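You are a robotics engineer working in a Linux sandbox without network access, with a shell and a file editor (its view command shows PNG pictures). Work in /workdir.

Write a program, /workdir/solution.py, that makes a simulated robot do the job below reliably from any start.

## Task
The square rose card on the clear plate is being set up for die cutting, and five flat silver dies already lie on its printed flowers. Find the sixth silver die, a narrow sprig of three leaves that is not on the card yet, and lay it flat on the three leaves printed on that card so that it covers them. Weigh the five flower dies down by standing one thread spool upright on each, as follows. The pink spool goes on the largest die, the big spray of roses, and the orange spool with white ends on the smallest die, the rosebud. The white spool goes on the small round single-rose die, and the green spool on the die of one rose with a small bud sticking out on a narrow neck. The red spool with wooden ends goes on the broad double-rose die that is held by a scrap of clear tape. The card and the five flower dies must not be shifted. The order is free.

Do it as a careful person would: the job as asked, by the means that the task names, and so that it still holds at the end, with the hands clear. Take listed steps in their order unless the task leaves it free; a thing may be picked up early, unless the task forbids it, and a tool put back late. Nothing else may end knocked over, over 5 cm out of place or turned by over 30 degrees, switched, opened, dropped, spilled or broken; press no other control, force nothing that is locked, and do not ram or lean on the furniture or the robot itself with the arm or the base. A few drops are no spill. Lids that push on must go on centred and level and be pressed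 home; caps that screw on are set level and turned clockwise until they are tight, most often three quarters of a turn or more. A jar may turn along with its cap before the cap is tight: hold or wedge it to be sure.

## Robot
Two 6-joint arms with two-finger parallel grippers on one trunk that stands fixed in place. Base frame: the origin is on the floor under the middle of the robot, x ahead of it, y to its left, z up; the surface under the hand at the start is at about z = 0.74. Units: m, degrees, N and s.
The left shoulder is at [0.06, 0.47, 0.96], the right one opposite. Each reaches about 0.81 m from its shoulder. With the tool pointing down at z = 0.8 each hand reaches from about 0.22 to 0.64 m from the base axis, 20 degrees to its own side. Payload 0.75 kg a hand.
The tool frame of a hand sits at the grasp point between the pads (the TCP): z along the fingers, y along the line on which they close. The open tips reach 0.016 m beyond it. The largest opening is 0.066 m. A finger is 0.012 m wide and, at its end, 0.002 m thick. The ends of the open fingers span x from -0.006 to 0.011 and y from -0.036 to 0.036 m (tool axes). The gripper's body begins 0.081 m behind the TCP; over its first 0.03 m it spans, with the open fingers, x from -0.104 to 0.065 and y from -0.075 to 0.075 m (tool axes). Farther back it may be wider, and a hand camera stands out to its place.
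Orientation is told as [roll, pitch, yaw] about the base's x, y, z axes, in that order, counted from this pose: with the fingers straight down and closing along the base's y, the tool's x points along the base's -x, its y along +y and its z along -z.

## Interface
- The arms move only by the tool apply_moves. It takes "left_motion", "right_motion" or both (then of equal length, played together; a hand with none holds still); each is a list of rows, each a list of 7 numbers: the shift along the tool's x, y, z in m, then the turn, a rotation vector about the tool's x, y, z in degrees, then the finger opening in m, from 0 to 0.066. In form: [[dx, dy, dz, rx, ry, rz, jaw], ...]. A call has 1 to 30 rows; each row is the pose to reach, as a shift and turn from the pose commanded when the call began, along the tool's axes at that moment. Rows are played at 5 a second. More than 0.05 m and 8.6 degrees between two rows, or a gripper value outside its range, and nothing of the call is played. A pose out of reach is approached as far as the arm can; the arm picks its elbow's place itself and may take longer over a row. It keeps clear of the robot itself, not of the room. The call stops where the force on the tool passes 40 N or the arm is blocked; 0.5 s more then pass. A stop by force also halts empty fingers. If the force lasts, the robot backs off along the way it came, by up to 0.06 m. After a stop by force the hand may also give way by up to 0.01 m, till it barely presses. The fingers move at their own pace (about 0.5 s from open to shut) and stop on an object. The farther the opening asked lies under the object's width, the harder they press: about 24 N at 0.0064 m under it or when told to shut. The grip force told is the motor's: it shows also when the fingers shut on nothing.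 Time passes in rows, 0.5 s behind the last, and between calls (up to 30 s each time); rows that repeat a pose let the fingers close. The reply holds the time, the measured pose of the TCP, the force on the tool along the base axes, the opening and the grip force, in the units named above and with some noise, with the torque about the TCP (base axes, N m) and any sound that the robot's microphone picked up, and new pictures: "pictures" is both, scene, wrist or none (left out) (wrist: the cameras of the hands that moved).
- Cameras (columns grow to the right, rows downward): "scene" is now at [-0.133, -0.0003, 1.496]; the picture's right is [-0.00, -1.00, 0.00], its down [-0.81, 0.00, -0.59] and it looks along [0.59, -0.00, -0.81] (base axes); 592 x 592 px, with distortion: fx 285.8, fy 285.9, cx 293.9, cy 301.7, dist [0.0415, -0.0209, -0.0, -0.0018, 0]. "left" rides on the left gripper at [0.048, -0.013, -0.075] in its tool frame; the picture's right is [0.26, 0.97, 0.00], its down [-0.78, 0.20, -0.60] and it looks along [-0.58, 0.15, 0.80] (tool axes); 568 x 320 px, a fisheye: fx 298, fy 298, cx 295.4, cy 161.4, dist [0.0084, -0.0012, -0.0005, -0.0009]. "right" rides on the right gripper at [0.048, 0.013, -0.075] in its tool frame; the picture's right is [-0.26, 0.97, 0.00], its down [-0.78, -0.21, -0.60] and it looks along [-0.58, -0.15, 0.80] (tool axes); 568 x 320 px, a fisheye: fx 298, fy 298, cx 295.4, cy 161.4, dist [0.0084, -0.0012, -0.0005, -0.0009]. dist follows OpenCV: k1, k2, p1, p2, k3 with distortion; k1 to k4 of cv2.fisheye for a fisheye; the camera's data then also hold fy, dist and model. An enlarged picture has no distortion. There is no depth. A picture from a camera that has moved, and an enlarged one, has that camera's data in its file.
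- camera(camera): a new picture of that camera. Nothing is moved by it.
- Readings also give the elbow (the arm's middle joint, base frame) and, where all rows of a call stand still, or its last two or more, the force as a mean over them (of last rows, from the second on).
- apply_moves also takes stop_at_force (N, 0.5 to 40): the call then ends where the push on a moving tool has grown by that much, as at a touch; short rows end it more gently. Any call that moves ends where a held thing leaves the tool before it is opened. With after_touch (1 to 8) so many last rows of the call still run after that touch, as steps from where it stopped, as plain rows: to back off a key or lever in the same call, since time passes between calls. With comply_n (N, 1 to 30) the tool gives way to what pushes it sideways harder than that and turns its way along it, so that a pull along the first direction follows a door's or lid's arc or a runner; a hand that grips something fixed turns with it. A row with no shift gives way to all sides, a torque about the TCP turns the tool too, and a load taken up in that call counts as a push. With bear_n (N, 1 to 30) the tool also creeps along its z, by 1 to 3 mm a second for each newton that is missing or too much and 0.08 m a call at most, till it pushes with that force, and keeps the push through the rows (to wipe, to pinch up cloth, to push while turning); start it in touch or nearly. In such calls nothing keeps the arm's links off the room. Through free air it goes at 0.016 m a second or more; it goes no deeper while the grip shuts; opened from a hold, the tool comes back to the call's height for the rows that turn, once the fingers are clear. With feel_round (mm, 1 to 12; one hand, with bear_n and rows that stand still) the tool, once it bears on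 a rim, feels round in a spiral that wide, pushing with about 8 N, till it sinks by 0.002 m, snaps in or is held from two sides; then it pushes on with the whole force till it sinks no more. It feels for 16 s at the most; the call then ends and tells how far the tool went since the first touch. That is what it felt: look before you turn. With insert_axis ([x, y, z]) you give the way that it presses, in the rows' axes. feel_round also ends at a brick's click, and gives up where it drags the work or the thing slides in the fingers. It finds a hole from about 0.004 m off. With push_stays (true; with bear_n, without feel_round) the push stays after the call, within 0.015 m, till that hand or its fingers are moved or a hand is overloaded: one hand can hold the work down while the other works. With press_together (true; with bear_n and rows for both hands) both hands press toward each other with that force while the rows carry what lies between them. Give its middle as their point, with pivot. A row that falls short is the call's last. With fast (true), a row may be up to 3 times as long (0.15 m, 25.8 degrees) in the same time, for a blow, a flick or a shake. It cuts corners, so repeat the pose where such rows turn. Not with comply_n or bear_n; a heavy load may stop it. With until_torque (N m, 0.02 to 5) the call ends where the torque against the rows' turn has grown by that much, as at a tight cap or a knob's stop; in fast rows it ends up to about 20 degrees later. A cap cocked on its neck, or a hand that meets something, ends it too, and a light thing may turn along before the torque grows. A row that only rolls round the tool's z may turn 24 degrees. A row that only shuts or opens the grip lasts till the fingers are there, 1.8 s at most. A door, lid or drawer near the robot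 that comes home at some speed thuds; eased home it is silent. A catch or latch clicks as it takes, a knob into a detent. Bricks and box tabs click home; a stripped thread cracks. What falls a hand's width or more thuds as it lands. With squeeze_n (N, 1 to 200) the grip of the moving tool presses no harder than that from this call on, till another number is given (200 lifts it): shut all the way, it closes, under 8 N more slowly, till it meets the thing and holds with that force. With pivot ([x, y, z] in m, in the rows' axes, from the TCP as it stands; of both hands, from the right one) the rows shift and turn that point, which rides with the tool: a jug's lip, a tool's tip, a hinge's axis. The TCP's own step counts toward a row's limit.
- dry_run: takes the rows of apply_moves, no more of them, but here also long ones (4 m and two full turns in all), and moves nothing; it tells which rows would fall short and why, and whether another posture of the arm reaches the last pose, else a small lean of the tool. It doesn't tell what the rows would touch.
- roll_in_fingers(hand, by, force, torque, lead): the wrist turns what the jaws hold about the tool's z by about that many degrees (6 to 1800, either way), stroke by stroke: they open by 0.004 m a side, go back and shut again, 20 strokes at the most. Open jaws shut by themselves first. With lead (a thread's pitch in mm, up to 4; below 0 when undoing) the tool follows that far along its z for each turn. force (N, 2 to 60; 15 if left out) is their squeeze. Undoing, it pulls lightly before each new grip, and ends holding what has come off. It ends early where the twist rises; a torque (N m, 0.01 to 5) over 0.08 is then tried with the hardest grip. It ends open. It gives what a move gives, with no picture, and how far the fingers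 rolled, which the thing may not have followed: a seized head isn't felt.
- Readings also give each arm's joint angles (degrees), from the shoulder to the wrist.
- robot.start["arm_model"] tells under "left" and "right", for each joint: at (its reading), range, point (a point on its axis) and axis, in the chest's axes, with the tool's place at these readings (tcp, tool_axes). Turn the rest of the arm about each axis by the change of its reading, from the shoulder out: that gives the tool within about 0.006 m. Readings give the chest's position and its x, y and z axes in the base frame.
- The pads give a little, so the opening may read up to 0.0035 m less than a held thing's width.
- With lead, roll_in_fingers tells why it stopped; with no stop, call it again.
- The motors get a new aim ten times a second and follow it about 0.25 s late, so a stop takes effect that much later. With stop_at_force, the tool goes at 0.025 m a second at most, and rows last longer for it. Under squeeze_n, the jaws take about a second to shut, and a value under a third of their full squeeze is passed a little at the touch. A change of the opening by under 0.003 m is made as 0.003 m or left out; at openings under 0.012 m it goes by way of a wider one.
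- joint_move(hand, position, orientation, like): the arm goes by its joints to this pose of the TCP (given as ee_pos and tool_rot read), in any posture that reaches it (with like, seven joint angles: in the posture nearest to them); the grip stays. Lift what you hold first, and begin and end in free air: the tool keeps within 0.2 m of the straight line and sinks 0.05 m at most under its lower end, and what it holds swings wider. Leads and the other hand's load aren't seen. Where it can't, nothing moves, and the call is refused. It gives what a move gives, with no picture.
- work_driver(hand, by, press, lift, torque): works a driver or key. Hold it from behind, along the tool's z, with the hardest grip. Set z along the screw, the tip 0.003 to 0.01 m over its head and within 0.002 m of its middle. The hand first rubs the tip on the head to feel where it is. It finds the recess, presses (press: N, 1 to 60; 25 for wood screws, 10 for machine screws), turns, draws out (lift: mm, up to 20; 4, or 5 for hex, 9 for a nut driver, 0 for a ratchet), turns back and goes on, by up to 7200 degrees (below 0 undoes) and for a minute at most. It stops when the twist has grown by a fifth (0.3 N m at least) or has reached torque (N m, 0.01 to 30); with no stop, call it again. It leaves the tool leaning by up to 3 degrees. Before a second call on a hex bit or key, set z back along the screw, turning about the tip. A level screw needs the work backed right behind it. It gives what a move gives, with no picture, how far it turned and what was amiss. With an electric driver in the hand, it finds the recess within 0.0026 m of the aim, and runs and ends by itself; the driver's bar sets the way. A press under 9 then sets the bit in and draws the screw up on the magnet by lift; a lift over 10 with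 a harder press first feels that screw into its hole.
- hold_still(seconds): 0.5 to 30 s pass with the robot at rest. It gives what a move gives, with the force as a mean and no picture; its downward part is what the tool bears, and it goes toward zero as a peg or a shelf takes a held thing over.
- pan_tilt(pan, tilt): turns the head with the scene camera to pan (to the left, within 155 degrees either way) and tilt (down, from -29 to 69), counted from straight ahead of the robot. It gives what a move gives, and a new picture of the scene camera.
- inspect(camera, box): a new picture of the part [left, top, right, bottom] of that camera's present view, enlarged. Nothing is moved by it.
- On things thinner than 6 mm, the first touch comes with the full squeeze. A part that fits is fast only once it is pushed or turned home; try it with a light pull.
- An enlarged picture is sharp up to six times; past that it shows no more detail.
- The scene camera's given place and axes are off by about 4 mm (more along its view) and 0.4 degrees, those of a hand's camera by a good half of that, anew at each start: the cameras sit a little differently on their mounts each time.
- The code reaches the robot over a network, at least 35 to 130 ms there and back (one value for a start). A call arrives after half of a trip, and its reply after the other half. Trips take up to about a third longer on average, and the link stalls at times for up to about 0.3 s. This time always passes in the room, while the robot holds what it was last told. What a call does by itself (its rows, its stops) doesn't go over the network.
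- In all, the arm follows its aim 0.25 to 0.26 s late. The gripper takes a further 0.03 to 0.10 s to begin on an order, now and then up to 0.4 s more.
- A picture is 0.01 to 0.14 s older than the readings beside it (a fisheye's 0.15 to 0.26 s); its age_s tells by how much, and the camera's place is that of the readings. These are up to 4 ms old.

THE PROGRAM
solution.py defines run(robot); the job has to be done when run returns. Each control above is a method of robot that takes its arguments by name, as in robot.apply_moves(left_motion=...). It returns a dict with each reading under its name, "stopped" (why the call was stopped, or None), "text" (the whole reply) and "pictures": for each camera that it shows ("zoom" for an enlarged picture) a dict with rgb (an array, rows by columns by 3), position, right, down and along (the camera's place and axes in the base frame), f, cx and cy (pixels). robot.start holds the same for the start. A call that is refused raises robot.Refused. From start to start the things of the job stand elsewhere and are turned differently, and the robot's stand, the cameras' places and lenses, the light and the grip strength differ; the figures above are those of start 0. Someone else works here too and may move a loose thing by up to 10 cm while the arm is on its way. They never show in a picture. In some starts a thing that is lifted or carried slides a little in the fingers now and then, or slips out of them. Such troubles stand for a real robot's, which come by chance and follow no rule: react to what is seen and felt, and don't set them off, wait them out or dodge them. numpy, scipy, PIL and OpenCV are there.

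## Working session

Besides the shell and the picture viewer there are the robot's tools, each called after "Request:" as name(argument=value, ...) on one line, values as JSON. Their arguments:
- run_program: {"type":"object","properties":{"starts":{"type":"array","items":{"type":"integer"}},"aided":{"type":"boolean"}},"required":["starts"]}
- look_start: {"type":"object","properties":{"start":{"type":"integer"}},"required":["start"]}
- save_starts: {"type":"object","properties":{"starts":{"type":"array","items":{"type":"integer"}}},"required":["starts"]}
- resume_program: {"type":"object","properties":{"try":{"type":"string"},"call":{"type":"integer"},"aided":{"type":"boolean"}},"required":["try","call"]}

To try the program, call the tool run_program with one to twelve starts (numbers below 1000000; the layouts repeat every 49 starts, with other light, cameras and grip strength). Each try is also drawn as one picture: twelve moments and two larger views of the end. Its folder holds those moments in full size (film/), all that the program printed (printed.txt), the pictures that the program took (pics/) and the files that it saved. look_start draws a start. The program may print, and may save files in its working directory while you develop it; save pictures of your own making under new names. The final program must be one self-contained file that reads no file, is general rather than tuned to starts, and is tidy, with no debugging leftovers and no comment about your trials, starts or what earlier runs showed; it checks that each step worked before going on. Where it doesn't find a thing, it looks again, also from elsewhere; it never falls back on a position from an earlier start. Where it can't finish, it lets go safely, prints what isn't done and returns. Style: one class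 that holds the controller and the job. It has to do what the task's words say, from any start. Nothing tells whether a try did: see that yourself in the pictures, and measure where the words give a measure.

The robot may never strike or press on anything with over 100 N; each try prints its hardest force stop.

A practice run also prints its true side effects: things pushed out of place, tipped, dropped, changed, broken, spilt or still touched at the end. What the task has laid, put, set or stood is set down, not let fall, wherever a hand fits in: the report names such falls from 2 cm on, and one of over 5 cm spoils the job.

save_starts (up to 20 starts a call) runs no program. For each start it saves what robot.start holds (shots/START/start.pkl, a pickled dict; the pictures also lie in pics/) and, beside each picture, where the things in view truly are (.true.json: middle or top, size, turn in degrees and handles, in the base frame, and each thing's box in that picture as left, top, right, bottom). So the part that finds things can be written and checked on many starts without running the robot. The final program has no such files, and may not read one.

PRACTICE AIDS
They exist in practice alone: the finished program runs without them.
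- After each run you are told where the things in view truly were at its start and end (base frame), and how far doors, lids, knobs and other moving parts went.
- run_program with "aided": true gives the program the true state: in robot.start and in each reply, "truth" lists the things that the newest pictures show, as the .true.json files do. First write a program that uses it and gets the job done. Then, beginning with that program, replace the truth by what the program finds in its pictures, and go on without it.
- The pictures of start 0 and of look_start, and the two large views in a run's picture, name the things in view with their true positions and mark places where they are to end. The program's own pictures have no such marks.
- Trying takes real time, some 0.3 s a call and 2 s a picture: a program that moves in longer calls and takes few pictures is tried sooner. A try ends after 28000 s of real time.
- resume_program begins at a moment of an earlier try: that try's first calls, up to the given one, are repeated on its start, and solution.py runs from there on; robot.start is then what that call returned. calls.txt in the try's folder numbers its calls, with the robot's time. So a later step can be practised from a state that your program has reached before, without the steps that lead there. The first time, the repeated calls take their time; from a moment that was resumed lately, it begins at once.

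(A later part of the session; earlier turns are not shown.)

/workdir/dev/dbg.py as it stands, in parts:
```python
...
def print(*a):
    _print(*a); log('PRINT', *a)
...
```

```bash
cd /workdir && sed -n 930,1467p solution.py
```

```text
    def calibrate(self, hand):
        """Learn, once, where the hand's camera sits and how the arm lies off its readings."""
        arm = self.arms[hand]
        if arm.calibrated:
            return
        fixes = 0
        for aside, lean, distance in ((0, 20, 0.15), (25, 30, 0.12), (-20, 10, 0.17), (0, 35, 0.2)):
            heading = self.outward(hand, self.card[:3, 3]) + rad(aside) * np.sign(arm.shoulder[1])
            leans = rad(range(lean, lean + 30, 4))
            poses = [backed(hand_pose(self.card[:3, 3], heading, angle), distance) for angle in leans]
            self.travel(hand, next((pose for pose in poses if self.strain(hand, pose) < IMPOSSIBLE), poses[-1]))
            if not arm.calibrated:
                self.find_mount(hand)
                arm.calibrated = True
            fixes += self.fix_on_card(hand, self.card_view(hand))
            if fixes == 2:
                return
        arm.calibrated = False
        raise Trouble(f"the {hand} camera does not see the card")

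    def find_card(self):
        """Find the card, and correct the scene camera so that the card lies level at its known height."""
        for hand in HANDS:
            self.park(hand)
        for y in (0, -0.3, 0.3):
            middle = np.array([0.48, y, CARD_Z])
            _, guess = match(self.scene_view(middle, 0.6), middle, 0.2, CARD_MODEL, turns(3), 0.0025)[0]
            view = self.scene_view(guess[:3, 3], 0.32)
            found = max((fit(view, guess @ flat([0, 0, 0], quarter * np.pi / 2), CARD_MODEL,
                             spread([0.004, 0.004, 0.006], [0.007, 0.007, 0.03])) for quarter in range(4)),
                        key=lambda found: found.count)
            if found.share > 0.55:
                self.card = flat([*found.pose[:2, 3], CARD_Z], yaw_of(found.pose))
                self.scene_fix = self.card @ inv(found.pose)
                return
        raise Trouble("the card is not to be seen")

    def on_card(self, point, margin=0.01):
        return bool(np.abs(apply(inv(self.card), point)[:2]).max() < CARD_HALF + margin)

    def floor(self, point):
        """The height on which a spool would stand at this place."""
        return CARD_Z + DIE_THICK if self.on_card(point) else TABLE_Z

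    def spools_in(self, view, middle, reach):
        """The foot and the tints of each upright spool that the view shows."""
        found = []
        for score, top in match(view, [*middle[:2], TABLE_Z + 0.044], reach, SPOOL_TOP_MODEL, count=7):
            if score > 0.45:
                eye, height = view.camera[:3, 3], self.floor(top[:3, 3])
                foot = eye + (top[:3, 3] - eye) * (height + 0.042 - eye[2]) / (top[2, 3] - eye[2]) - [0, 0, 0.042]
                spool = fit(view, flat(foot), spool_model, spread([0.002, 0.002, 0.0007], 0.004))
                if spool.share > 0.5:
                    found.append((np.array([*spool.pose[:2, 3], height]), spool_tints(view, spool.pose)))
        return found

    def survey(self):
        """Find the spools and tell them apart; look farther out, then with the hands, for any that is missing."""
        found = []
        for look in self.looks(TABLE_Z):
            for foot, tints in self.spools_in(*look):
                if tints is not None and all(norm(foot - other) > 0.02 for other, _ in found):
                    found.append((foot, tints))
            unlike = np.array([[norm(tints - usual) for _, tints in found] for _, usual in SPOOLS.values()])
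            self.spools = {list(SPOOLS)[row]: found[column][0]
                           for row, column in zip(*linear_sum_assignment(unlike ** 2)) if unlike[row, column] < 0.5}
            if len(self.spools) == len(SPOOLS):
                break

    def looks(self, height):
        """Views of the table as (view, middle, reach), the likeliest first."""
        for hand in HANDS:
            self.park(hand)
        for x, y in ((0.42, -0.17), (0.42, 0.19), (0.7, 0), (0.42, -0.55), (0.42, 0.55)):
            middle = np.array([x, y, height])
            yield self.scene_view(middle, 0.52), middle, 0.24
        for hand in HANDS:
            self.calibrate(hand)
            for x, y in ((0.32, 0.1), (0.45, 0.25)):
                middle = np.array([x, y * np.sign(self.arms[hand].shoulder[1]), height])
                self.travel(hand, backed(hand_pose(middle, self.outward(hand, middle), rad(15)), 0.17))
                yield self.hand_view(hand), middle, 0.15
            self.park(hand)

    def obstacles(self, but=None):
        posts = [(*foot[:2], SPOOL_RADIUS, foot[2] + SPOOL_HEIGHT) for name, foot in self.spools.items() if name != but]
        return posts if self.jar is None else posts + [(*self.jar[:2], JAR_RADIUS, LID_Z)]

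    def hide_spools(self, view):
        for foot in self.spools.values():
            hide(view, spool_points(flat(foot)))

    def card_view(self, hand, load=None):
        """A whole picture of the hand's camera with the spools, and a load given by its points, left out."""
        view = self.hand_view(hand)
        self.hide_spools(view)
        if load is not None:
            hide(view, load)
        return view

    # ------------------------------------------------------------ holding

    def shut_on(self, hand, pose, force):
        """Grip the thing that lies at `pose`; gives that pose in the tool frame."""
        self.arms[hand].taken_at = self.tool(hand)
        self.grip(hand, 0, rows=6, squeeze_n=force)
        return inv(self.tool(hand)) @ pose

    def holds(self, hand):
        return self.opening(hand) > 0.006 and "left the tool" not in str(self.readings.get("stopped"))

    def see_held(self, hand, held, model, middle=(0, 0, 0)):
        """Where the thing in the fingers now lies in the tool frame; it may have slid."""
        if not self.holds(hand):
            raise Trouble(f"the {hand} hand does not hold its load")
        tool = self.tool(hand)
        view = self.hand_view(hand, apply(tool @ held, middle), 230)
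        stayed, slid = (fit(view, tool @ held, model, cov) for cov in (spread(0.0013, 0.03), spread(0.004, 0.12)))
        found = slid if slid.count > 1.3 * stayed.count + 3 else stayed
        if found.share < 0.45:
            raise Trouble(f"the {hand} camera does not see the load")
        return inv(tool) @ found.pose

    def carry(self, hand, goal, load):
        """Carry a load (its points in the tool frame) to a pose, low round the obstacles if there is a way."""
        start, points = self.tool(hand), np.vstack([hand_points(self.opening(hand)), load])
        for way in free_ways(start, goal, points, self.obstacles(), rises=(0.045, 0.1)):
            if max(self.strain(hand, pose) for pose in along([start, *way], 0.03)) < IMPOSSIBLE:
                return self.move(hand, *way, speed=0.1)
        raise Trouble("there is no free way to carry the load")

    def best_heading(self, hand, path, held, opening, obstacles):
        """The cost and heading of the best way to come down with the frame `held` level and take it along a path."""
        points, choices = hand_points(opening), [(IMPOSSIBLE, 0)]
        for heading in self.outward(hand, path[0]) + rad(np.arange(-120, 121, 10)):
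            way = [flat(point, heading) @ inv(held) for point in path]
            way = [overhead(way[0]), *way] + [overhead(way[-1])] * (len(way) > 1)
            cost = max(self.strain(hand, pose) for pose in way)
            if cost < min(choices)[0]:
                room = clearance(along(way, 0.02), points, obstacles)
                choices.append((cost + (IMPOSSIBLE if room < 0.002 else (0.012 / room) ** 2), heading))
        return min(choices)

    def lower(self, hand, pose, held, across, upright):
        """Bring the tool's point `held` over its place in `pose`, then straight down."""
        self.settle(hand, raised(pose, 0.004), across, 0.003, held)
        self.move(hand, pose, speed=0.01)
        self.settle(hand, pose, 1.3 * across, upright, held)

    def release(self, hand, opening):
        arm = self.arms[hand]
        arm.taken_at, arm.opening = None, float(opening)
        self.play(hand, [arm.command] * 4)

    def put_back(self, hand):
        """Set down what the hand still holds where it was taken, and let go."""
        place = self.arms[hand].taken_at
        if place is None:
            return
        if self.holds(hand):
            self.travel(hand, raised(place, 0.02))
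            self.attempt(self.move, hand, raised(place, 0.002), speed=0.02, stop_at_force=12)
        self.release(hand, self.opening(hand) + 0.014)

    # ------------------------------------------------------------ the leaf die

    def leaf_goal(self):
        return self.card @ LEAF_ON_CARD

    def find_leaf(self):
        """The leaf die's pose: on the jar's lid, wherever it has fallen, or near its print."""
        for view, middle, reach in self.looks(LID_Z):
            hide(view, apply(self.card, np.c_[CARD_BORDER, np.zeros(4)]))
            self.hide_spools(view)
            score, lid = match(view, middle, reach, LID_MODEL)[0]
            if score > 0.6:
                self.jar = lid[:3, 3]
            leaf = leaf_in(view, middle, reach, (LID_Z, TABLE_Z), LEAF_SURE)
            if leaf is not None:
                return leaf
        place = self.leaf_goal()[:3, 3]
        self.calibrate(self.nearer_hand(place))
        return self.see_fallen(self.nearer_hand(place), place)

    def see_leaf(self, hand, leaf, shift=0.002, spin=0.03):
        view = self.hand_view(hand, leaf[:3, 3])
        found = fit(view, leaf, leaf_model, spread([shift, shift, 0.6 * shift], [0.004, 0.004, spin]))
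        if found.share < 0.45 or found.count < 35:
            raise Trouble("the leaf die is not where it was seen")
        return level(found.pose), view

    def easiest(self, hand, spot, leans):
        """An easy pose with the fingertips at `spot` and heading along its x; early leans (degrees) are preferred."""
        poses = [hand_pose(spot[:3, 3], yaw_of(spot), rad(lean), FINGERTIP) for lean in leans]
        costs = [max(self.strain(hand, pose), self.strain(hand, overhead(pose))) for pose in poses]
        if min(costs) >= IMPOSSIBLE:
            raise Trouble(f"the {hand} arm cannot reach {np.round(spot[:3, 3], 3)}")
        return poses[np.argmin(costs + 0.12 * np.arange(len(costs)))]

    def see_overhang(self, hand, leaf, shift, spin):
        """The leaf die's pose from above, and the lid's middle in the die's frame."""
        self.arms[hand].opening = OPEN
        self.travel(hand, backed(self.easiest(hand, leaf @ frame([-0.02, 0, 0]), (10, 20, 0, 30)), 0.055))
        leaf, view = self.see_leaf(hand, leaf, shift, spin)
        _, lid = match(view, leaf[:3, 3], 0.02, LID_MODEL)[0]
        lid = fit(view, lid, LID_MODEL, spread([0.002, 0.002, 0.0002], 0.002))
        if lid.share < 0.4:
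            raise Trouble("the lid under the leaf die is not to be seen")
        self.jar = lid.pose[:3, 3]
        return leaf, apply(inv(leaf), self.jar)

    def push_leaf(self, hand, leaf, lid):
        """Slide the die back over the lid's edge, by its far tip, till the fingers are almost at the lid."""
        behind = raised(leaf @ frame(LEAF_TIP + [0.006, 0, 0]), -0.0025)
        pusher = inv(leaf) @ self.easiest(hand, behind, (8, 15, 0, 22, 30))
        self.move(hand, raised(leaf @ pusher, 0.02))
        self.grip(hand, SHUT, rows=5)
        leaf, _ = self.see_leaf(hand, leaf)
        self.move(hand, leaf @ pusher, speed=0.03)
        leaf, _ = self.see_leaf(hand, leaf, 0.001)
        self.settle(hand, leaf @ pusher, 0.001, 0.001)
        rim = lid[0] + LID_RADIUS
        self.move(hand, leaf @ frame([rim - LEAF_TIP[0], 0, 0.0005]) @ pusher, speed=0.012)
        for _ in range(4):
            tip, back = apply(inv(leaf) @ self.tool(hand), FINGER[[1, 0]])
            spare = tip[0] - tip[2] * (back[0] - tip[0]) / (back[2] - tip[2]) - rim - 0.0008
            if spare > 0.0005:
                self.play(hand, [frame(-0.8 * spare * leaf[:3, 0]) @ self.arms[hand].command] * 2)
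        clear = raised(frame(0.005 * leaf[:3, 0]) @ self.tool(hand), 0.002)
        self.move(hand, clear, raised(leaf @ pusher, 0.03), speed=0.04)
        return leaf @ frame([rim + 0.002 - LEAF_TIP[0], 0, 0])

    def off_lid(self, hand, leaf):
        """Make the die's near leaf overhang the lid; gives the die's pose."""
        self.jar = leaf[:3, 3]
        leaf, lid = self.see_overhang(hand, leaf, 0.005, 0.06)
        for _ in range(3):
            if lid[0] < 0.0075:
                leaf, lid = self.see_overhang(hand, self.push_leaf(hand, leaf, lid), 0.003, 0.1)
        if lid[0] < 0.006:
            raise Trouble("the leaf die does not overhang the lid enough")
        return leaf

    def find_edge(self, x):
        """The y at which the table's light top begins on the right. Its rounded rim bears 8 mm farther out."""
        middle, ticks = np.array([x, self.card[1, 3] - 0.33, TABLE_Z]), np.arange(-0.06, 0.06, 0.001)
        grid, colours, usable = from_above(self.scene_view(middle, 0.3), middle, ticks[20:-20], ticks)
        steps = np.gradient(gaussian_filter1d(np.median(colours.mean(2), 1), 3)) * usable.all(1)
        if steps.max() < 0.008:
            raise Trouble("the table's edge is not to be seen")
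        return grid[steps.argmax(), 0, 1]

    def see_fallen(self, hand, point):
        """Find the die anew from above, near a point."""
        self.arms[hand].opening = OPEN
        spot = flat(point, self.outward(hand, point))
        self.travel(hand, overhead(self.easiest(hand, spot @ frame([-0.06, 0, 0]), (5, 15, -5, 25, 35))))
        self.fix_on_card(hand, self.card_view(hand))
        heights = [TABLE_Z + 0.001] + [CARD_Z] * self.on_card(point, 0.08)
        share = LEAF_SURE if self.on_card(point, 0.03) else LEAF_LIKELY
        leaf = leaf_in(self.hand_view(hand, point, 280), point, 0.05, heights, share)
        if leaf is None:
            raise Trouble("the leaf die is not to be seen")
        return leaf

    def drag_plan(self, hand, leaf, goal, opening):
        """The easiest way for fingertips to ride on the die to the goal: shut on one leaf or astride on two."""
        astride, points, best = opening > SHUT, hand_points(opening), SimpleNamespace(cost=IMPOSSIBLE)
        spots = [LEAF_MIDDLES[::2].mean(0)] if astride else LEAF_MIDDLES
        headings = yaw_of(leaf) + rad(range(90, 450, 180 if astride else 15))
        for spot, heading, lean in product(spots, headings, rad(range(6, 39, 8))):
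            pose = hand_pose(apply(leaf, spot), heading, lean, FINGERTIP)
            way = [overhead(pose), pose, goal @ inv(leaf) @ pose]
            cost = max(self.strain(hand, pose) for pose in way) + lean + 40 * abs(spot[0])
            if (cost < best.cost and apply(way[2], FINGERTIP)[1] - opening / 2 > self.edge + 0.007
                    and clearance(along(way, 0.02), points, self.obstacles()) > 0.006):
                best = SimpleNamespace(cost=cost, opening=opening, rider=inv(leaf) @ pose, goal=goal)
        return best

    def next_drag(self, hand, leaf, goal):
        """The plan for one stroke toward the goal, round whatever is in the way. Only two fingertips turn the die."""
        for way in islice(free_ways(leaf, goal, leaf_points(), self.obstacles()), 8):
            step = gap(way[0], leaf) * [1, 1, 0, 0, 0, 1]
            step[:2] *= min(1, 0.07 / norm(step[:2]))
            step[5] = np.clip(step[5], -1.2, 1.2)
            for opening, shift, spin in ((ASTRIDE, 1, 1), (ASTRIDE, 1, 0.4), (SHUT, 1, 0), (SHUT, 0.5, 0)):
                plan = self.drag_plan(hand, leaf, nudged(leaf, step * np.repeat([shift, spin], 3)), opening)
                if plan.cost < IMPOSSIBLE and leaf_miss(leaf, plan.goal) > 0.002:
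                    return plan
        raise Trouble("there is no room to slide the leaf die")

    def drag(self, hand, leaf, plan):
        """Press the fingertips lightly on the die, which then follows them."""
        stroke = inv(leaf) @ plan.goal
        self.arms[hand].opening = plan.opening
        self.travel(hand, raised(leaf @ plan.rider, 0.02))
        leaf, _ = self.see_leaf(hand, leaf)
        start, end = leaf @ plan.rider, leaf @ stroke @ plan.rider
        self.move(hand, raised(start, 0.006), speed=0.04)
        self.settle(hand, raised(start, 0.005), 0.0012, 0.003, FINGERTIP)
        press = frame(-PRESS * np.array([*0.6 * turn([0, 0, self.outward(hand, leaf[:3, 3])])[:2, 0], 1]))
        self.move(hand, press @ start, press @ end, speed=0.025)
        for _ in range(3):
            miss = (apply(end, FINGERTIP) - apply(self.tool(hand), FINGERTIP)) * [1, 1, 0]
            if norm(miss) > 0.0015:
                self.play(hand, [frame(share * miss) @ self.arms[hand].command for share in (0.5, 1, 1)])
        self.move(hand, raised(self.tool(hand), 0.025), speed=0.04)

    def slide_leaf(self, hand, leaf, goal, tolerance, strokes=10):
        """Slide and turn the die to the goal, stroke by stroke; gives its pose there."""
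        leaf = self.see_fallen(hand, leaf[:3, 3])
        goal = frame([*goal[:2, 3], leaf[2, 3]], goal[:3, :3])
        for _ in range(strokes):
            if leaf_miss(leaf, goal) > tolerance:
                plan = self.next_drag(hand, leaf, goal)
                self.drag(hand, leaf, plan)
                leaf = self.see_fallen(hand, 0.3 * leaf[:3, 3] + 0.7 * plan.goal[:3, 3])
        if leaf_miss(leaf, goal) > tolerance:
            raise Trouble("the leaf die does not slide to its place")
        return leaf

    def off_table(self, hand, leaf):
        """Slide and turn the fallen die till its near leaf overhangs the table's edge; gives its pose."""
        x = self.card[0, 3] - 0.095
        self.park(hand)
        self.edge = self.find_edge(x)
        square = turn([0, 0, rad(88)]) @ (FACE_UP if face_up(leaf) else FACE_DOWN) @ LEAF_PINCH[:3, :3].T
        leaf = self.slide_leaf(hand, leaf, frame([x, self.edge + 0.05, TABLE_Z], square), 0.013)
        edge_for_hand = self.edge + leaf[1, 3] - self.find_leaf()[1, 3]
        return self.slide_leaf(hand, leaf, frame([leaf[0, 3], edge_for_hand + 0.003, TABLE_Z], leaf[:3, :3]), 0.004)

    def pinch_leaf(self, hand, leaf, lean):
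        """Pinch the overhanging leaf by its edges and lift the die; gives its pose in the tool frame."""
        def pose(height):
            spot = raised(leaf @ LEAF_PINCH, height)
            return hand_pose(spot[:3, 3], yaw_of(spot), lean, LEAF_HOLD)

        self.arms[hand].opening = ROUND_LEAF
        for height in (0.028, 0.009):
            self.move(hand, pose(height), speed=0.08)
            leaf, _ = self.see_leaf(hand, leaf, 0.0015)
        self.lower(hand, pose(0), LEAF_HOLD, 0.001, 0.0012)
        held = self.shut_on(hand, leaf, PINCH_N)
        self.move(hand, backed(pose(0.007), 0.006), speed=0.03)
        return self.see_held(hand, held, leaf_model)

    def turn_over(self, hand, leaf):
        """Pinch the die, roll it over with the fingers level and the hand beyond the table's edge, and lay it down."""
        self.pinch_leaf(hand, leaf, rad(35))
        start = raised(self.tool(hand), 0.05)
        tip = apply(start, FINGERTIP) + [0, 0.055, 0.015]
        pose = hand_pose(tip, heading_of(start), np.pi / 2, FINGERTIP)
        side = -np.sign(self.solve(hand, pose, self.joints(hand))[5])
        way = [start] + [pose @ flat([0, 0, 0], side * angle) for angle in rad([0, 60, 120, 180])]
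        self.move(hand, *way, speed=0.15)
        touch = raised(way[-1], TABLE_Z + 0.05 - way[-1][2, 3])
        self.move(hand, touch, raised(backed(touch, 0.012), -0.011), raised(backed(touch, 0.021), -0.026), speed=0.025)
        self.release(hand, ROUND_LEAF)
        self.move(hand, *way[::-1], speed=0.15)

    def leaf_pose(self, hand, held, height=0):
        """The tool's pose with the die level over the print and the fingers just off the card, or higher up."""
        pose = self.leaf_goal() @ inv(held)
        pose = raised(pose, max(CARD_Z - apply(pose, FINGERTIP)[2], 0) + 0.004)
        return frame(self.slope(hand, pose[:3, 3], height)) @ pose

    def put_leaf(self, hand, leaf):
        """Take the overhanging die and lay it on the print; gives the pose in which it is then seen."""
        def look():
            held = self.see_held(hand, pinched, leaf_model)
            self.fix_on_card(hand, self.card_view(hand, leaf_points(self.tool(hand) @ held)))
            return held

        goal = self.leaf_goal()
        lay = self.easiest(hand, goal @ LEAF_PINCH, range(22, 40, 2))
        pinched = self.pinch_leaf(hand, leaf, np.arccos(-lay[2, 2]))
        self.carry(hand, self.leaf_pose(hand, pinched, 0.021), leaf_points(pinched))
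        self.move(hand, self.leaf_pose(hand, look(), 0.006), speed=0.04)
        held = look()
        self.ease_in(hand, self.leaf_pose(hand, held), held[:3, 3])
        for _ in range(4):
            self.settle(hand, self.leaf_pose(hand, held), 0.0008, 0.0015, held[:3, 3])
            held = self.see_held(hand, pinched, leaf_model)
            if leaf_miss(self.tool(hand) @ held, goal) < 0.0015:
                break
        self.release(hand, self.opening(hand) + 0.006)
        self.move(hand, raised(self.tool(hand), 0.02), speed=0.04)
        self.arms[hand].opening = OPEN
        self.move(hand, backed(self.tool(hand), 0.04))
        self.fix_on_card(hand, self.card_view(hand))
        cov = spread([0.003, 0.003, 0.0003], [0.003, 0.003, 0.06])
        found = fit(self.hand_view(hand, goal[:3, 3]), goal, leaf_model, cov)
        return level(found.pose) if found.share > LEAF_SURE else self.see_fallen(hand, goal[:3, 3])

    def lay_leaf(self):
        leaf, goal = self.find_leaf(), self.leaf_goal()
        hand = self.nearer_hand(leaf[:3, 3])
        self.calibrate(hand)
        if not self.on_card(leaf[:3, 3]):
            leaf = self.off_lid(hand, leaf) if on_lid(leaf) else self.off_table(hand, leaf)
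            if not face_up(leaf):
                return self.turn_over(hand, leaf)
            leaf = self.put_leaf(hand, leaf)
        if leaf_miss(leaf, goal) > LEAF_NEAR or not face_up(leaf):
            self.tries[LEAF] = 0
            if norm(gap(goal, leaf)[3:]) > rad(7):
                raise Trouble("the leaf die lies askew on the card; turning it there would shift the card")
            self.slide_leaf(hand, leaf, goal, LEAF_NEAR, strokes=2)
        self.leaf_laid = True

    # ------------------------------------------------------------ the spools

    def goal_of(self, name):
        return apply(self.card, [*centroid(FLOWER_DIES[SPOOLS[name][0]]), DIE_THICK])

    def stands(self, name):
        return name in self.spools and norm(self.spools[name] - self.goal_of(name)) < 0.005

    def way_down(self, hand, goal):
        return [goal + self.slope(hand, goal, CARD_Z + 0.019 - goal[2]), goal]

    def plan(self, foot, goal, obstacles):
        """The easiest way for one hand to take a spool from `foot` to `goal`."""
        plans = []
        for hand in HANDS:
            for lean in rad(np.arange(6, 39, 4)):
                held = spool_hold(lean)
                take, heading = self.best_heading(hand, [foot], held, ROUND_SPOOL, obstacles)
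                leave, _ = self.best_heading(hand, self.way_down(hand, goal), held, OFF_SPOOL, obstacles)
                cost = take + leave + ((lean - rad(16)) / rad(12)) ** 2
                plans.append(SimpleNamespace(cost=cost, hand=hand, held=held, heading=heading, goal=goal))
        return min(plans, key=lambda plan: plan.cost)

    def route(self, name):
        """A plan straight to the spool's die or, where that is awkward, to a free place on the way."""
        foot, goal, obstacles = self.spools[name], self.goal_of(name), self.obstacles(name)
        best = self.plan(foot, goal, obstacles)
        least = best.cost
        for y in np.arange(-0.16, 0.161, 0.02) if least > RELAY_COST + 3 else ():
            stop = np.array([*apply(self.card, [RELAY_X, y, 0])[:2], TABLE_Z])
            if all(norm(stop[:2] - post[:2]) > 0.045 for post in obstacles):
                first = self.plan(foot, stop, obstacles)
                cost = first.cost + self.plan(stop, goal, obstacles).cost + RELAY_COST
                if cost < least:
                    best, least = first, cost
        if least >= IMPOSSIBLE:
            raise Trouble(f"no hand can take the {name} spool to its die")
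        return best

    def see_spool(self, hand, name, shift):
        found = fit(self.hand_view(hand), flat(self.spools[name]), spool_model, spread(shift, 0.012))
        if found.share < 0.5 or found.count < 45:
            raise Trouble(f"the {name} spool is not where it was seen")
        self.spools[name] = found.pose[:3, 3]

    def take_spool(self, name, plan):
        """Grip the spool and lift it a little; gives its pose in the tool frame."""
        hand = plan.hand

        def grasp():
            return flat(self.spools[name], plan.heading) @ inv(plan.held)

        self.arms[hand].opening = OPEN
        self.travel(hand, backed(grasp(), 0.085))
        self.see_spool(hand, name, 0.005)
        self.arms[hand].opening = ROUND_SPOOL
        self.move(hand, backed(grasp(), 0.038), speed=0.08)
        self.see_spool(hand, name, 0.002)
        self.move(hand, grasp(), speed=0.06)
        self.see_spool(hand, name, 0.002)
        self.settle(hand, grasp(), 0.0015, 0.0025, SPOOL_HOLD)
        foot = self.spools.pop(name)
        held = self.shut_on(hand, flat(foot, plan.heading), 20)
        self.move(hand, raised(self.tool(hand), CARD_Z + 0.014 - self.floor(foot)), speed=0.05)
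        return self.see_held(hand, held, spool_model, SPOOL_MIDDLE)

    def stand_spool(self, name):
        if name not in self.spools:
            raise Trouble(f"the {name} spool is not to be seen")
        plan = self.route(name)
        hand, goal = plan.hand, plan.goal
        self.calibrate(hand)
        held = self.take_spool(name, plan)
        cost, heading = self.best_heading(hand, self.way_down(hand, goal), held, OFF_SPOOL, self.obstacles())
        if cost >= IMPOSSIBLE:
            raise Trouble(f"the {hand} hand cannot stand the spool upright as it lies in the fingers")
        self.carry(hand, flat(self.way_down(hand, goal)[0], heading) @ inv(held), spool_points(held))
        for _ in range(3):
            held = self.see_held(hand, held, spool_model, SPOOL_MIDDLE)
            if self.strain(hand, overhead(flat(goal, heading) @ inv(held))) >= IMPOSSIBLE:
                raise Trouble(f"the {name} spool has slid too far in the fingers")
            self.fix_on_card(hand, self.card_view(hand, spool_points(self.tool(hand) @ held)))
            self.move(hand, flat(goal + self.slope(hand, goal, 0.011), heading) @ inv(held), speed=0.03)
            held = self.see_held(hand, held, spool_model, SPOOL_MIDDLE)
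            if self.ease_in(hand, flat(goal + [0, 0, 0.0017], heading) @ inv(held), held[:3, 3]) < 0.004:
                break
            self.move(hand, raised(self.tool(hand), 0.016), speed=0.04)
        else:
            raise Trouble(f"the {name} spool does not come down on its place")
        self.release(hand, OFF_SPOOL)
        self.spools[name] = goal
        self.move(hand, backed(self.tool(hand), 0.05), speed=0.06)
        self.see_spool(hand, name, 0.002)

    # ------------------------------------------------------------ the job

    def attempt(self, step, *arguments, **options):
        try:
            step(*arguments, **options)
        except (Trouble, self.robot.Refused) as trouble:
            print(trouble)
            return False
        return True

    def insist(self, step, *arguments):
        return any(self.attempt(step, *arguments) for _ in range(3))

    def undone(self):
        return [LEAF] * (not self.leaf_laid) + [name for name in SPOOLS if not self.stands(name)]

    def run(self):
        ready = self.insist(self.find_card)
        while ready:
            self.insist(self.survey)
            name = next((name for name in self.undone() if self.tries[name]), None)
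            if name is None:
                break
            self.tries[name] -= 1
            self.attempt(self.lay_leaf if name == LEAF else partial(self.stand_spool, name))
            ready = all(self.insist(self.put_back, hand) for hand in HANDS)
        for name in self.undone():
            print("Not done:", "the leaf die is not on its print" if name == LEAF
                  else f"the {name} spool does not stand on the {SPOOLS[name][0]} die")


def run(robot):
    DieSetter(robot).run()
```

```bash
cd /workdir && cat dev/strip.py dev/fin.py dev/dbg.py; ls runs/072_start337/pics | sed -n 1,400p | grep -v json | tr '\n' ' '
```

```text
import os, sys
from PIL import Image, ImageDraw
run, lo, hi = sys.argv[1], int(sys.argv[2]), int(sys.argv[3]); d = run + '/pics/'
calls = [l.split() for l in open(run + '/calls.txt')]
pc = [int(c[0]) for c in calls if c[3] in ('inspect', 'camera')]
m = dict(zip(pc, [f for f in sorted(os.listdir(d)) if f.endswith('png')][3:]))
sel = [c for c in pc if lo <= c <= hi][:8]
W = Image.new('RGB', (400 * min(len(sel), 4), 320 * ((len(sel) + 3) // 4)))
for i, c in enumerate(sel):
    im = Image.open(d + m[c]).convert('RGB'); im = im.crop((84, 0, 484, 320)) if im.size == (568, 320) else im.resize((320, 320))
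    ImageDraw.Draw(im).text((4, 4), str(c), fill='yellow'); W.paste(im, (400 * (i % 4), 320 * (i // 4)))
W.save('/workdir/m.png')
import sys,re,glob,numpy as np
# troubles and final errors from the TRUE lines of aided logs
EXP={'rose spray die':(-3,2),'rose and bud die':(-3,-4),'double rose die':(-1,0),'single rose die':(0,1),'rosebud die':(-1,3)}
for d in sys.argv[1:]:
    L=open(d+'/log.txt').read().splitlines(); C=open(d+'/calls.txt').read().splitlines()
    print('==',d,'calls',len(C), C[-1].split()[1],'s', 'overhang',[l.split('[')[1].split()[0] for l in L if 'see_overhang' in l])
    for l in L:
        if any(k in l for k in ('PRINT','STOPPED','SOUND')) or ('TRUE' in l and 'die' in l and 'leaf' not in l) or ('TRUE' in l and ('card' in l or 'lid' in l)): print('  ',l.strip()[:150])
    print('   last leaf',[l.strip()[19:] for l in L if 'TRUE leaf' in l][-1:])


import pickle, time, functools
np.set_printoptions(precision=1, suppress=True, linewidth=170)
_fit, _run = fit, run
SHOTS, LOG, JOB = [], [], []
def log(*a):
    LOG.append(' '.join(str(x) for x in a))
def fit(view, guess, model, cov):
    r = _fit(view, guess, model, cov)
    name = {id(CARD_MODEL): 'card', id(leaf_model): 'leaf', id(LID_MODEL): 'lid', id(spool_model): 'spool'}.get(id(model), 'other')
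    O = inv(view.camera) @ r.pose
    SHOTS.append(dict(name=name, pic=view.picture, camera=view.camera.copy(), guess=guess, cov=cov, pose=r.pose, free=view.free, uv=pixels(view.picture, apply(O, model(O)[0])), share=r.share, scene=view.camera[2, 3] > 1.3))
    if not (name == 'spool' and view.camera[2, 3] > 1.3) and r.share > 0.4 or view.camera[2, 3] < 1.3:
        log('   #%d %s %.2f n%d d' % (len(SHOTS) - 1, name, r.share, r.count), r.twist[:3] * 1000, np.degrees(r.twist[3:]), 'at', r.pose[:3, 3] * 1000, 'yaw %.1f tilt %.1f' % (np.degrees(yaw_of(r.pose)), np.degrees(np.arccos(min(r.pose[2, 2], 1)))))
    return r
def true_of(reply, name):
    return [t for t in reply.get('truth', []) if t['name'].startswith(name)]
TRUTH = {}
def truth_news(reply):
    for t in reply.get('truth') or []:
        if 'centre' in t and any(k in t['name'] for k in ('die', 'spool', 'card', 'bead jar lid')):
            v = (*t['centre'], t.get('yaw'), t.get('tilt')); old = TRUTH.setdefault(t['name'], [])
            if v not in old:
                if len(old) >= (5 if 'spool' in t['name'] else 1): log('      TRUE', t['name'], v)
                old.append(v)
class Spy:
    def __init__(s, r):
        s.r = r; s.start = dict(r.start); s.n = 0; s.Refused = r.Refused
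        if r.start['t'] > 0:
            s.start['pictures'] = {c: r.camera(camera=c)['pictures'][c] for c in ('scene', 'left', 'right')}
    def __getattr__(s, k):
        def call(**kw):
            s.n += 1; r = getattr(s.r, k)(**kw); truth_news(r)
            if r.get('stopped'): log('   STOPPED', s.n, r['stopped'])
            for line in str(r.get('text', '')).splitlines():
                if 'sound' in line or 'heard' in line: log('   SOUND', s.n, line)
            return r
        return call
def traced(name):
    f = getattr(DieSetter, name)
    @functools.wraps(f)
    def g(self, *a, **k):
        r = f(self, *a, **k); tag = '%s c%d t%.0f' % (name, self.robot.n, self.readings['t'])
        if name in ('move', 'settle'):
            G = a[-1] if name == 'move' else a[1]; T = self.tool(a[0]); log(' ', tag, a[0][0], 'to', G[:3, 3] * 1000, 'miss', gap(G, T)[:3] * 1000, 'h%.0f l%.0f' % (np.degrees(heading_of(G)), np.degrees(np.arccos(-G[2, 2]))))
        elif name == 'fly': log('  FLY', tag, '%.1f' % (norm(gap(a[1], self.tool(a[0]))[:3]) * 1000))
        elif name == 'reset_aim': log('  RESET', tag)
        elif name == 'ease_in': log(' ', tag, 'miss', gap(a[1] @ frame(a[2]), self.tool(a[0]) @ frame(a[2]))[:3] * 1000, 'elbow %.0f' % np.degrees(self.joints(a[0])[2]))
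        elif name in ('grip', 'release'): log(' ', tag, a, self.opening(a[0]))
        elif name == 'survey': log(tag, ' '.join('%s(%.0f,%.0f)' % (k[0], *v[:2] * 1000) for k, v in self.spools.items()))
        elif name == 'route': log(tag, a[0], r.hand, 'cost %.1f' % r.cost, np.degrees([np.arccos(-r.held[2, 2]), r.heading]), r.goal * 1000)
        elif name == 'see_held': log(' ', tag, r[:3, 3] * 1000, r[:3, 2] * 57.3, self.readings[a[0] + '_opening'])
        elif name == 'drag': log(tag, 'tip', apply(self.tool(a[0]), FINGERTIP) * 1000, 'from', apply(a[2][0], FINGERTIP) * 1000, 'to', apply(a[2][-1], FINGERTIP) * 1000, 'F', self.readings[a[0] + '_wrist_force'])
        elif name == 'find_edge': log(tag, a, r)
        elif name == 'see_fallen': log(tag, r[:3, 3] * 1000, 'yaw %.0f' % np.degrees(yaw_of(r)), face_up(r))
        elif name == 'see_overhang': log(' ', tag, r[1] * 1000)
        return r
    setattr(DieSetter, name, g)
for _n in ('fly', 'reset_aim', 'ease_in', 'release', 'move', 'settle', 'grip', 'survey', 'route', 'see_held', 'see_overhang', 'find_edge', 'see_fallen'): traced(_n)
_print = print
def print(*a):
    _print(*a); log('PRINT', *a)
def dump():
    pickle.dump(SHOTS, open('shots.pkl', 'wb')); open('log.txt', 'w').write('\n'.join(LOG) + '\n')
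def run(robot):
    try: _run(Spy(robot))
    finally: dump()
000_left.png 000_right.png 000_scene.png 008_zoom.png 009_zoom.png 011_zoom.png 012_zoom.png 013_zoom.png 017_right.png 019_right.png 020_right.png 023_right.png 025_zoom.png 029_zoom.png 031_zoom.png 040_zoom.png 042_zoom.png 045_zoom.png 056_zoom.png 058_zoom.png 059_right.png 062_zoom.png 063_right.png 071_zoom.png 076_right.png 077_zoom.png 079_zoom.png 080_zoom.png 084_left.png 086_left.png 087_left.png 090_left.png 092_left.png 095_left.png 097_left.png 101_zoom.png 103_zoom.png 104_left.png 107_zoom.png 116_left.png 118_zoom.png 119_zoom.png 122_right.png 124_right.png 127_right.png 130_zoom.png 133_zoom.png 134_right.png 136_zoom.png 145_right.png 147_zoom.png 148_zoom.png 151_left.png 153_left.png 155_left.png 159_zoom.png 161_zoom.png 162_left.png 164_zoom.png 173_left.png 175_zoom.png 177_zoom.png 179_right.png 181_right.png 183_right.png 187_zoom.png 189_zoom.png 190_right.png 192_zoom.png 201_right.png 203_zoom.png 204_zoom.png 207_right.png 209_right.png 211_zoom.png 212_zoom.png 215_left.png 217_left.png 219_left.png 224_zoom.png 227_zoom.png 228_left.png 230_zoom.png 240_left.png 243_zoom.png 245_right.png 247_right.png 249_right.png 256_zoom.png 258_zoom.png 259_right.png 261_zoom.png 269_right.png 272_zoom.png 
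```

```bash
cd /workdir && python dev/strip.py runs/072_start337 136 172 && cp m.png m1.png && python dev/strip.py runs/072_start337 161 200 && cp m.png m2.png && python dev/strip.py runs/072_start337 195 237 && cp m.png m3.png
```

```text
(no output)
```

View /workdir/m1.png

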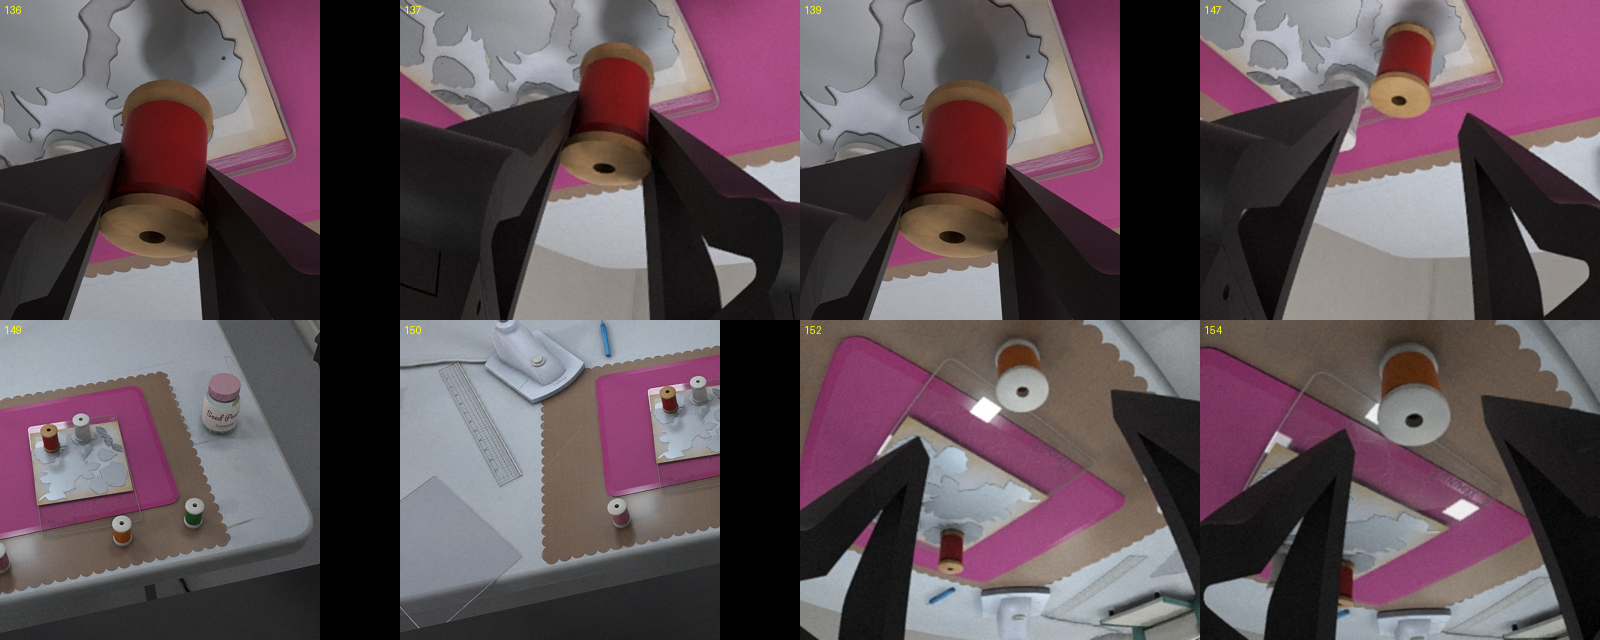

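View /workdir/m2.png

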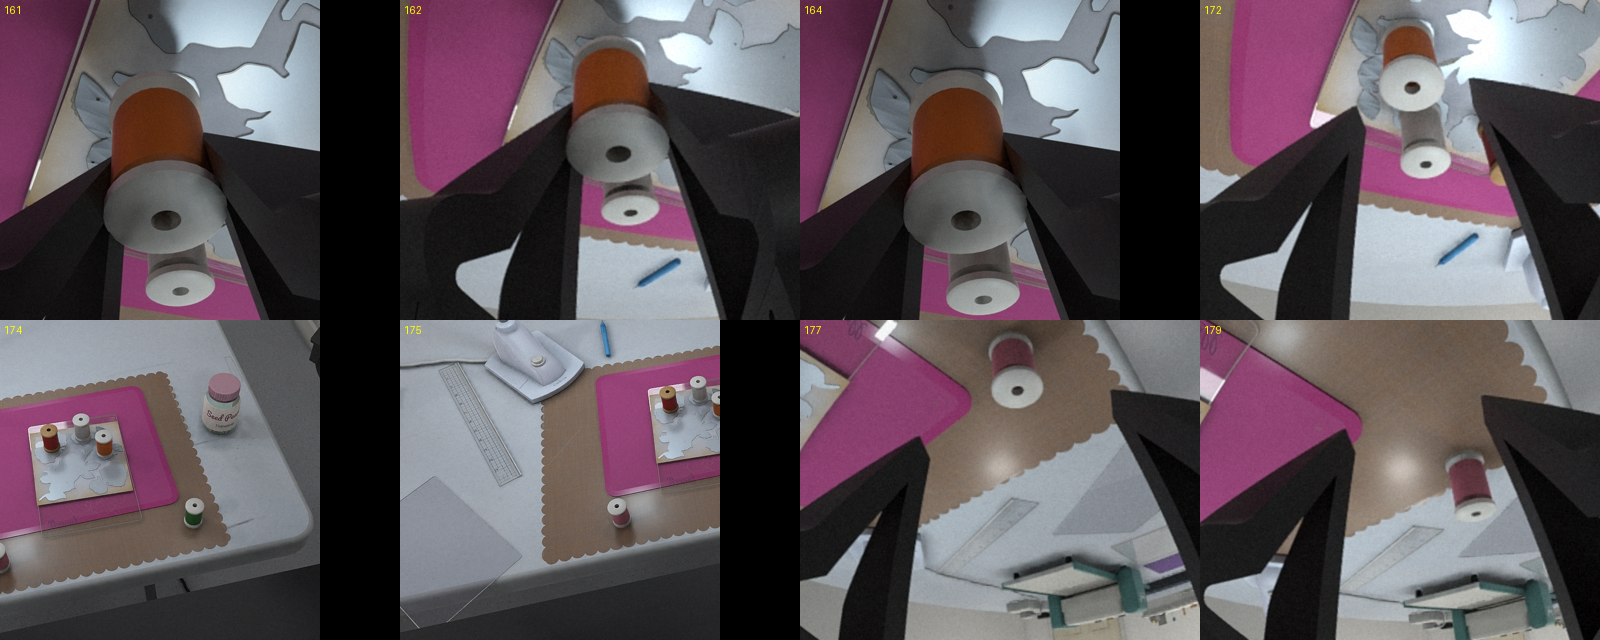

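```bash
cd /workdir && cat > solution.py <<'E'
def run(robot):
    r = robot.camera(camera="scene")
    for rr in (robot.start, r, robot.camera(camera="right")):
        for t in rr.get("truth") or []:
            if "rosebud" in t["name"] or ("spool" in t["name"] and abs(t["centre"][0]-0.493)<0.01): print(t)
E
```

```text
(no output)
```

Request:
resume_program(try="072_start337", call=164, aided=true)

```text
start 337: the program ran to its end; ended at 215 s after 2 calls; force stops 0; side effects: thread spool is still touched; picture: runs/073_start337/film.png
truly, at the start (base frame, m): leaf trio die middle [0.521, -0.301, 0.837], turned -90.0 degrees; leaves printed on the pink topper top [0.525, -0.106, 0.746], turned -92.0 degrees; thread spool middle [0.325, 0.094, 0.762], turned 11.0 degrees; rose spray die middle [0.47, -0.029, 0.746], turned -92.0 degrees; thread spool middle [0.335, -0.2, 0.762], turned 96.0 degrees; rose and bud die middle [0.444, -0.088, 0.746], turned -92.0 degrees; thread spool middle [0.295, 0.018, 0.762], turned 35.0 degrees; double rose die middle [0.528, -0.007, 0.746], turned -92.0 degrees; thread spool middle [0.42, 0.196, 0.762], turned 26.0 degrees; single rose die middle [0.54, -0.064, 0.746], turned -92.0 degrees; thread spool middle [0.329, -0.088, 0.762], turned -143.0 degrees; rosebud die middle [0.492, -0.098, 0.746], turned -92.0 degrees; lamp head middle [0.627, 0.113, 1.196], turned to -0.0 degrees (shut 0.0, open 60.0); brown non-stick liner middle [0.474, -0.016, 0.74], turned -90.0 degrees; scored cutting plate middle [0.468, -0.049, 0.744], turned -91.0 degrees; pink rose topper card middle [0.489, -0.049, 0.746], turned -92.0 degrees
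truly, at the end (base frame, m): leaf trio die middle [0.524, -0.106, 0.746], turned -93.0 degrees; leaves printed on the pink topper top [0.525, -0.106, 0.746], turned -92.0 degrees; thread spool middle [0.325, 0.094, 0.762], turned 11.0 degrees; rose spray die middle [0.47, -0.029, 0.746], turned -92.0 degrees; thread spool middle [0.335, -0.2, 0.762], turned 96.0 degrees; rose and bud die middle [0.444, -0.088, 0.746], turned -92.0 degrees; thread spool middle [0.528, -0.009, 0.768], turned 92.0 degrees; double rose die middle [0.528, -0.007, 0.746], turned -92.0 degrees; thread spool middle [0.539, -0.064, 0.768], turned -50.0 degrees; thread spool middle [0.489, -0.098, 0.781], turned -158.0 degrees; rosebud die middle [0.492, -0.098, 0.746], turned -92.0 degrees; pink rose topper card middle [0.489, -0.049, 0.746], turned -92.0 degrees; scored cutting plate middle [0.468, -0.049, 0.744], turned -91.0 degrees; pink silicone mat middle [0.508, -0.038, 0.741], turned -90.0 degrees; brown non-stick liner middle [0.474, -0.016, 0.74], turned -90.0 degrees; low-tack tape piece middle [0.545, 0.009, 0.746], turned -90.0 degrees
truly, parts that move: lamp head turns from 0 (shut) to 60 (open) degrees: -0 at the start, -0 to -0 on the way, -0 at the end
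{'name': 'thread spool', 'centre': [0.489, -0.098, 0.781], 'size': [0.028, 0.028, 0.043], 'yaw': -158.0, 'tilt': 0, 'foot_top_z': [0.759, 0.802]}
{'name': 'rosebud die', 'centre': [0.492, -0.098, 0.746], 'size': [0.032, 0.028, 0.001], 'yaw': -92.0, 'tilt': 0, 'foot_top_z': [0.746, 0.747]}
{'name': 'thread spool', 'centre': [0.489, -0.098, 0.781], 'size': [0.028, 0.028, 0.043], 'yaw': -158.0, 'tilt': 0, 'foot_top_z': [0.759, 0.802]}
{'name': 'rosebud die', 'centre': [0.492, -0.098, 0.746], 'size': [0.032, 0.028, 0.001], 'yaw': -92.0, 'tilt': 0, 'foot_top_z': [0.746, 0.747]}
{'name': 'thread spool', 'centre': [0.489, -0.098, 0.781], 'size': [0.028, 0.028, 0.043], 'yaw': -158.0, 'tilt': 0, 'foot_top_z': [0.759, 0.802]}
{'name': 'rosebud die', 'centre': [0.492, -0.098, 0.746], 'size': [0.032, 0.028, 0.001], 'yaw': -92.0, 'tilt': 0, 'foot_top_z': [0.746, 0.747]}
```

Request:
resume_program(try="072_start337", call=169, aided=true)

```text
start 337: the program ran to its end; ended at 220 s after 2 calls; force stops 0; side effects: thread spool is still touched; picture: runs/074_start337/film.png
truly, at the start (base frame, m): leaf trio die middle [0.521, -0.301, 0.837], turned -90.0 degrees; leaves printed on the pink topper top [0.525, -0.106, 0.746], turned -92.0 degrees; thread spool middle [0.325, 0.094, 0.762], turned 11.0 degrees; rose spray die middle [0.47, -0.029, 0.746], turned -92.0 degrees; thread spool middle [0.335, -0.2, 0.762], turned 96.0 degrees; rose and bud die middle [0.444, -0.088, 0.746], turned -92.0 degrees; thread spool middle [0.295, 0.018, 0.762], turned 35.0 degrees; double rose die middle [0.528, -0.007, 0.746], turned -92.0 degrees; thread spool middle [0.42, 0.196, 0.762], turned 26.0 degrees; single rose die middle [0.54, -0.064,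 0.746], turned -92.0 degrees; thread spool middle [0.329, -0.088, 0.762], turned -143.0 degrees; rosebud die middle [0.492, -0.098, 0.746], turned -92.0 degrees; lamp head middle [0.627, 0.113, 1.196], turned to -0.0 degrees (shut 0.0, open 60.0); brown non-stick liner middle [0.474, -0.016, 0.74], turned -90.0 degrees; scored cutting plate middle [0.468, -0.049, 0.744], turned -91.0 degrees; pink rose topper card middle [0.489, -0.049, 0.746], turned -92.0 degrees
truly, at the end (base frame, m): leaf trio die middle [0.524, -0.106, 0.746], turned -93.0 degrees; leaves printed on the pink topper top [0.525, -0.106, 0.746], turned -92.0 degrees; thread spool middle [0.325, 0.094, 0.762], turned 11.0 degrees; rose spray die middle [0.47, -0.029, 0.746], turned -92.0 degrees; thread spool middle [0.335, -0.2, 0.762], turned 96.0 degrees; rose and bud die middle [0.444, -0.088, 0.746], turned -92.0 degrees; thread spool middle [0.528, -0.009, 0.768], turned 92.0 degrees; double rose die middle [0.528, -0.007, 0.746], turned -92.0 degrees; thread spool middle [0.539, -0.064, 0.768], turned -50.0 degrees; thread spool middle [0.491, -0.095, 0.771], turned -158.0 degrees; rosebud die middle [0.492, -0.098, 0.746], turned -92.0 degrees; pink rose topper card middle [0.489, -0.049, 0.746], turned -92.0 degrees; scored cutting plate middle [0.468, -0.049, 0.744], turned -91.0 degrees; pink silicone mat middle [0.508, -0.038, 0.741], turned -90.0 degrees; brown non-stick liner middle [0.474, -0.016, 0.74], turned -90.0 degrees; bead jar middle [0.52, -0.3, 0.786], turned -90.0 degrees
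truly, parts that move: lamp head turns from 0 (shut) to 60 (open) degrees: -0 at the start, -0 to -0 on the way, -0 at the end
{'name': 'thread spool', 'centre': [0.491, -0.095, 0.771], 'size': [0.028, 0.028, 0.043], 'yaw': -158.0, 'tilt': 0, 'foot_top_z': [0.75, 0.793]}
{'name': 'rosebud die', 'centre': [0.492, -0.098, 0.746], 'size': [0.032, 0.028, 0.001], 'yaw': -92.0, 'tilt': 0, 'foot_top_z': [0.746, 0.747]}
{'name': 'thread spool', 'centre': [0.491, -0.095, 0.771], 'size': [0.028, 0.028, 0.043], 'yaw': -158.0, 'tilt': 0, 'foot_top_z': [0.75, 0.793]}
{'name': 'rosebud die', 'centre': [0.492, -0.098, 0.746], 'size': [0.032, 0.028, 0.001], 'yaw': -92.0, 'tilt': 0, 'foot_top_z': [0.746, 0.747]}
{'name': 'thread spool', 'centre': [0.491, -0.095, 0.771], 'size': [0.028, 0.028, 0.043], 'yaw': -158.0, 'tilt': 0, 'foot_top_z': [0.75, 0.793]}
{'name': 'rosebud die', 'centre': [0.492, -0.098, 0.746], 'size': [0.032, 0.028, 0.001], 'yaw': -92.0, 'tilt': 0, 'foot_top_z': [0.746, 0.747]}
```

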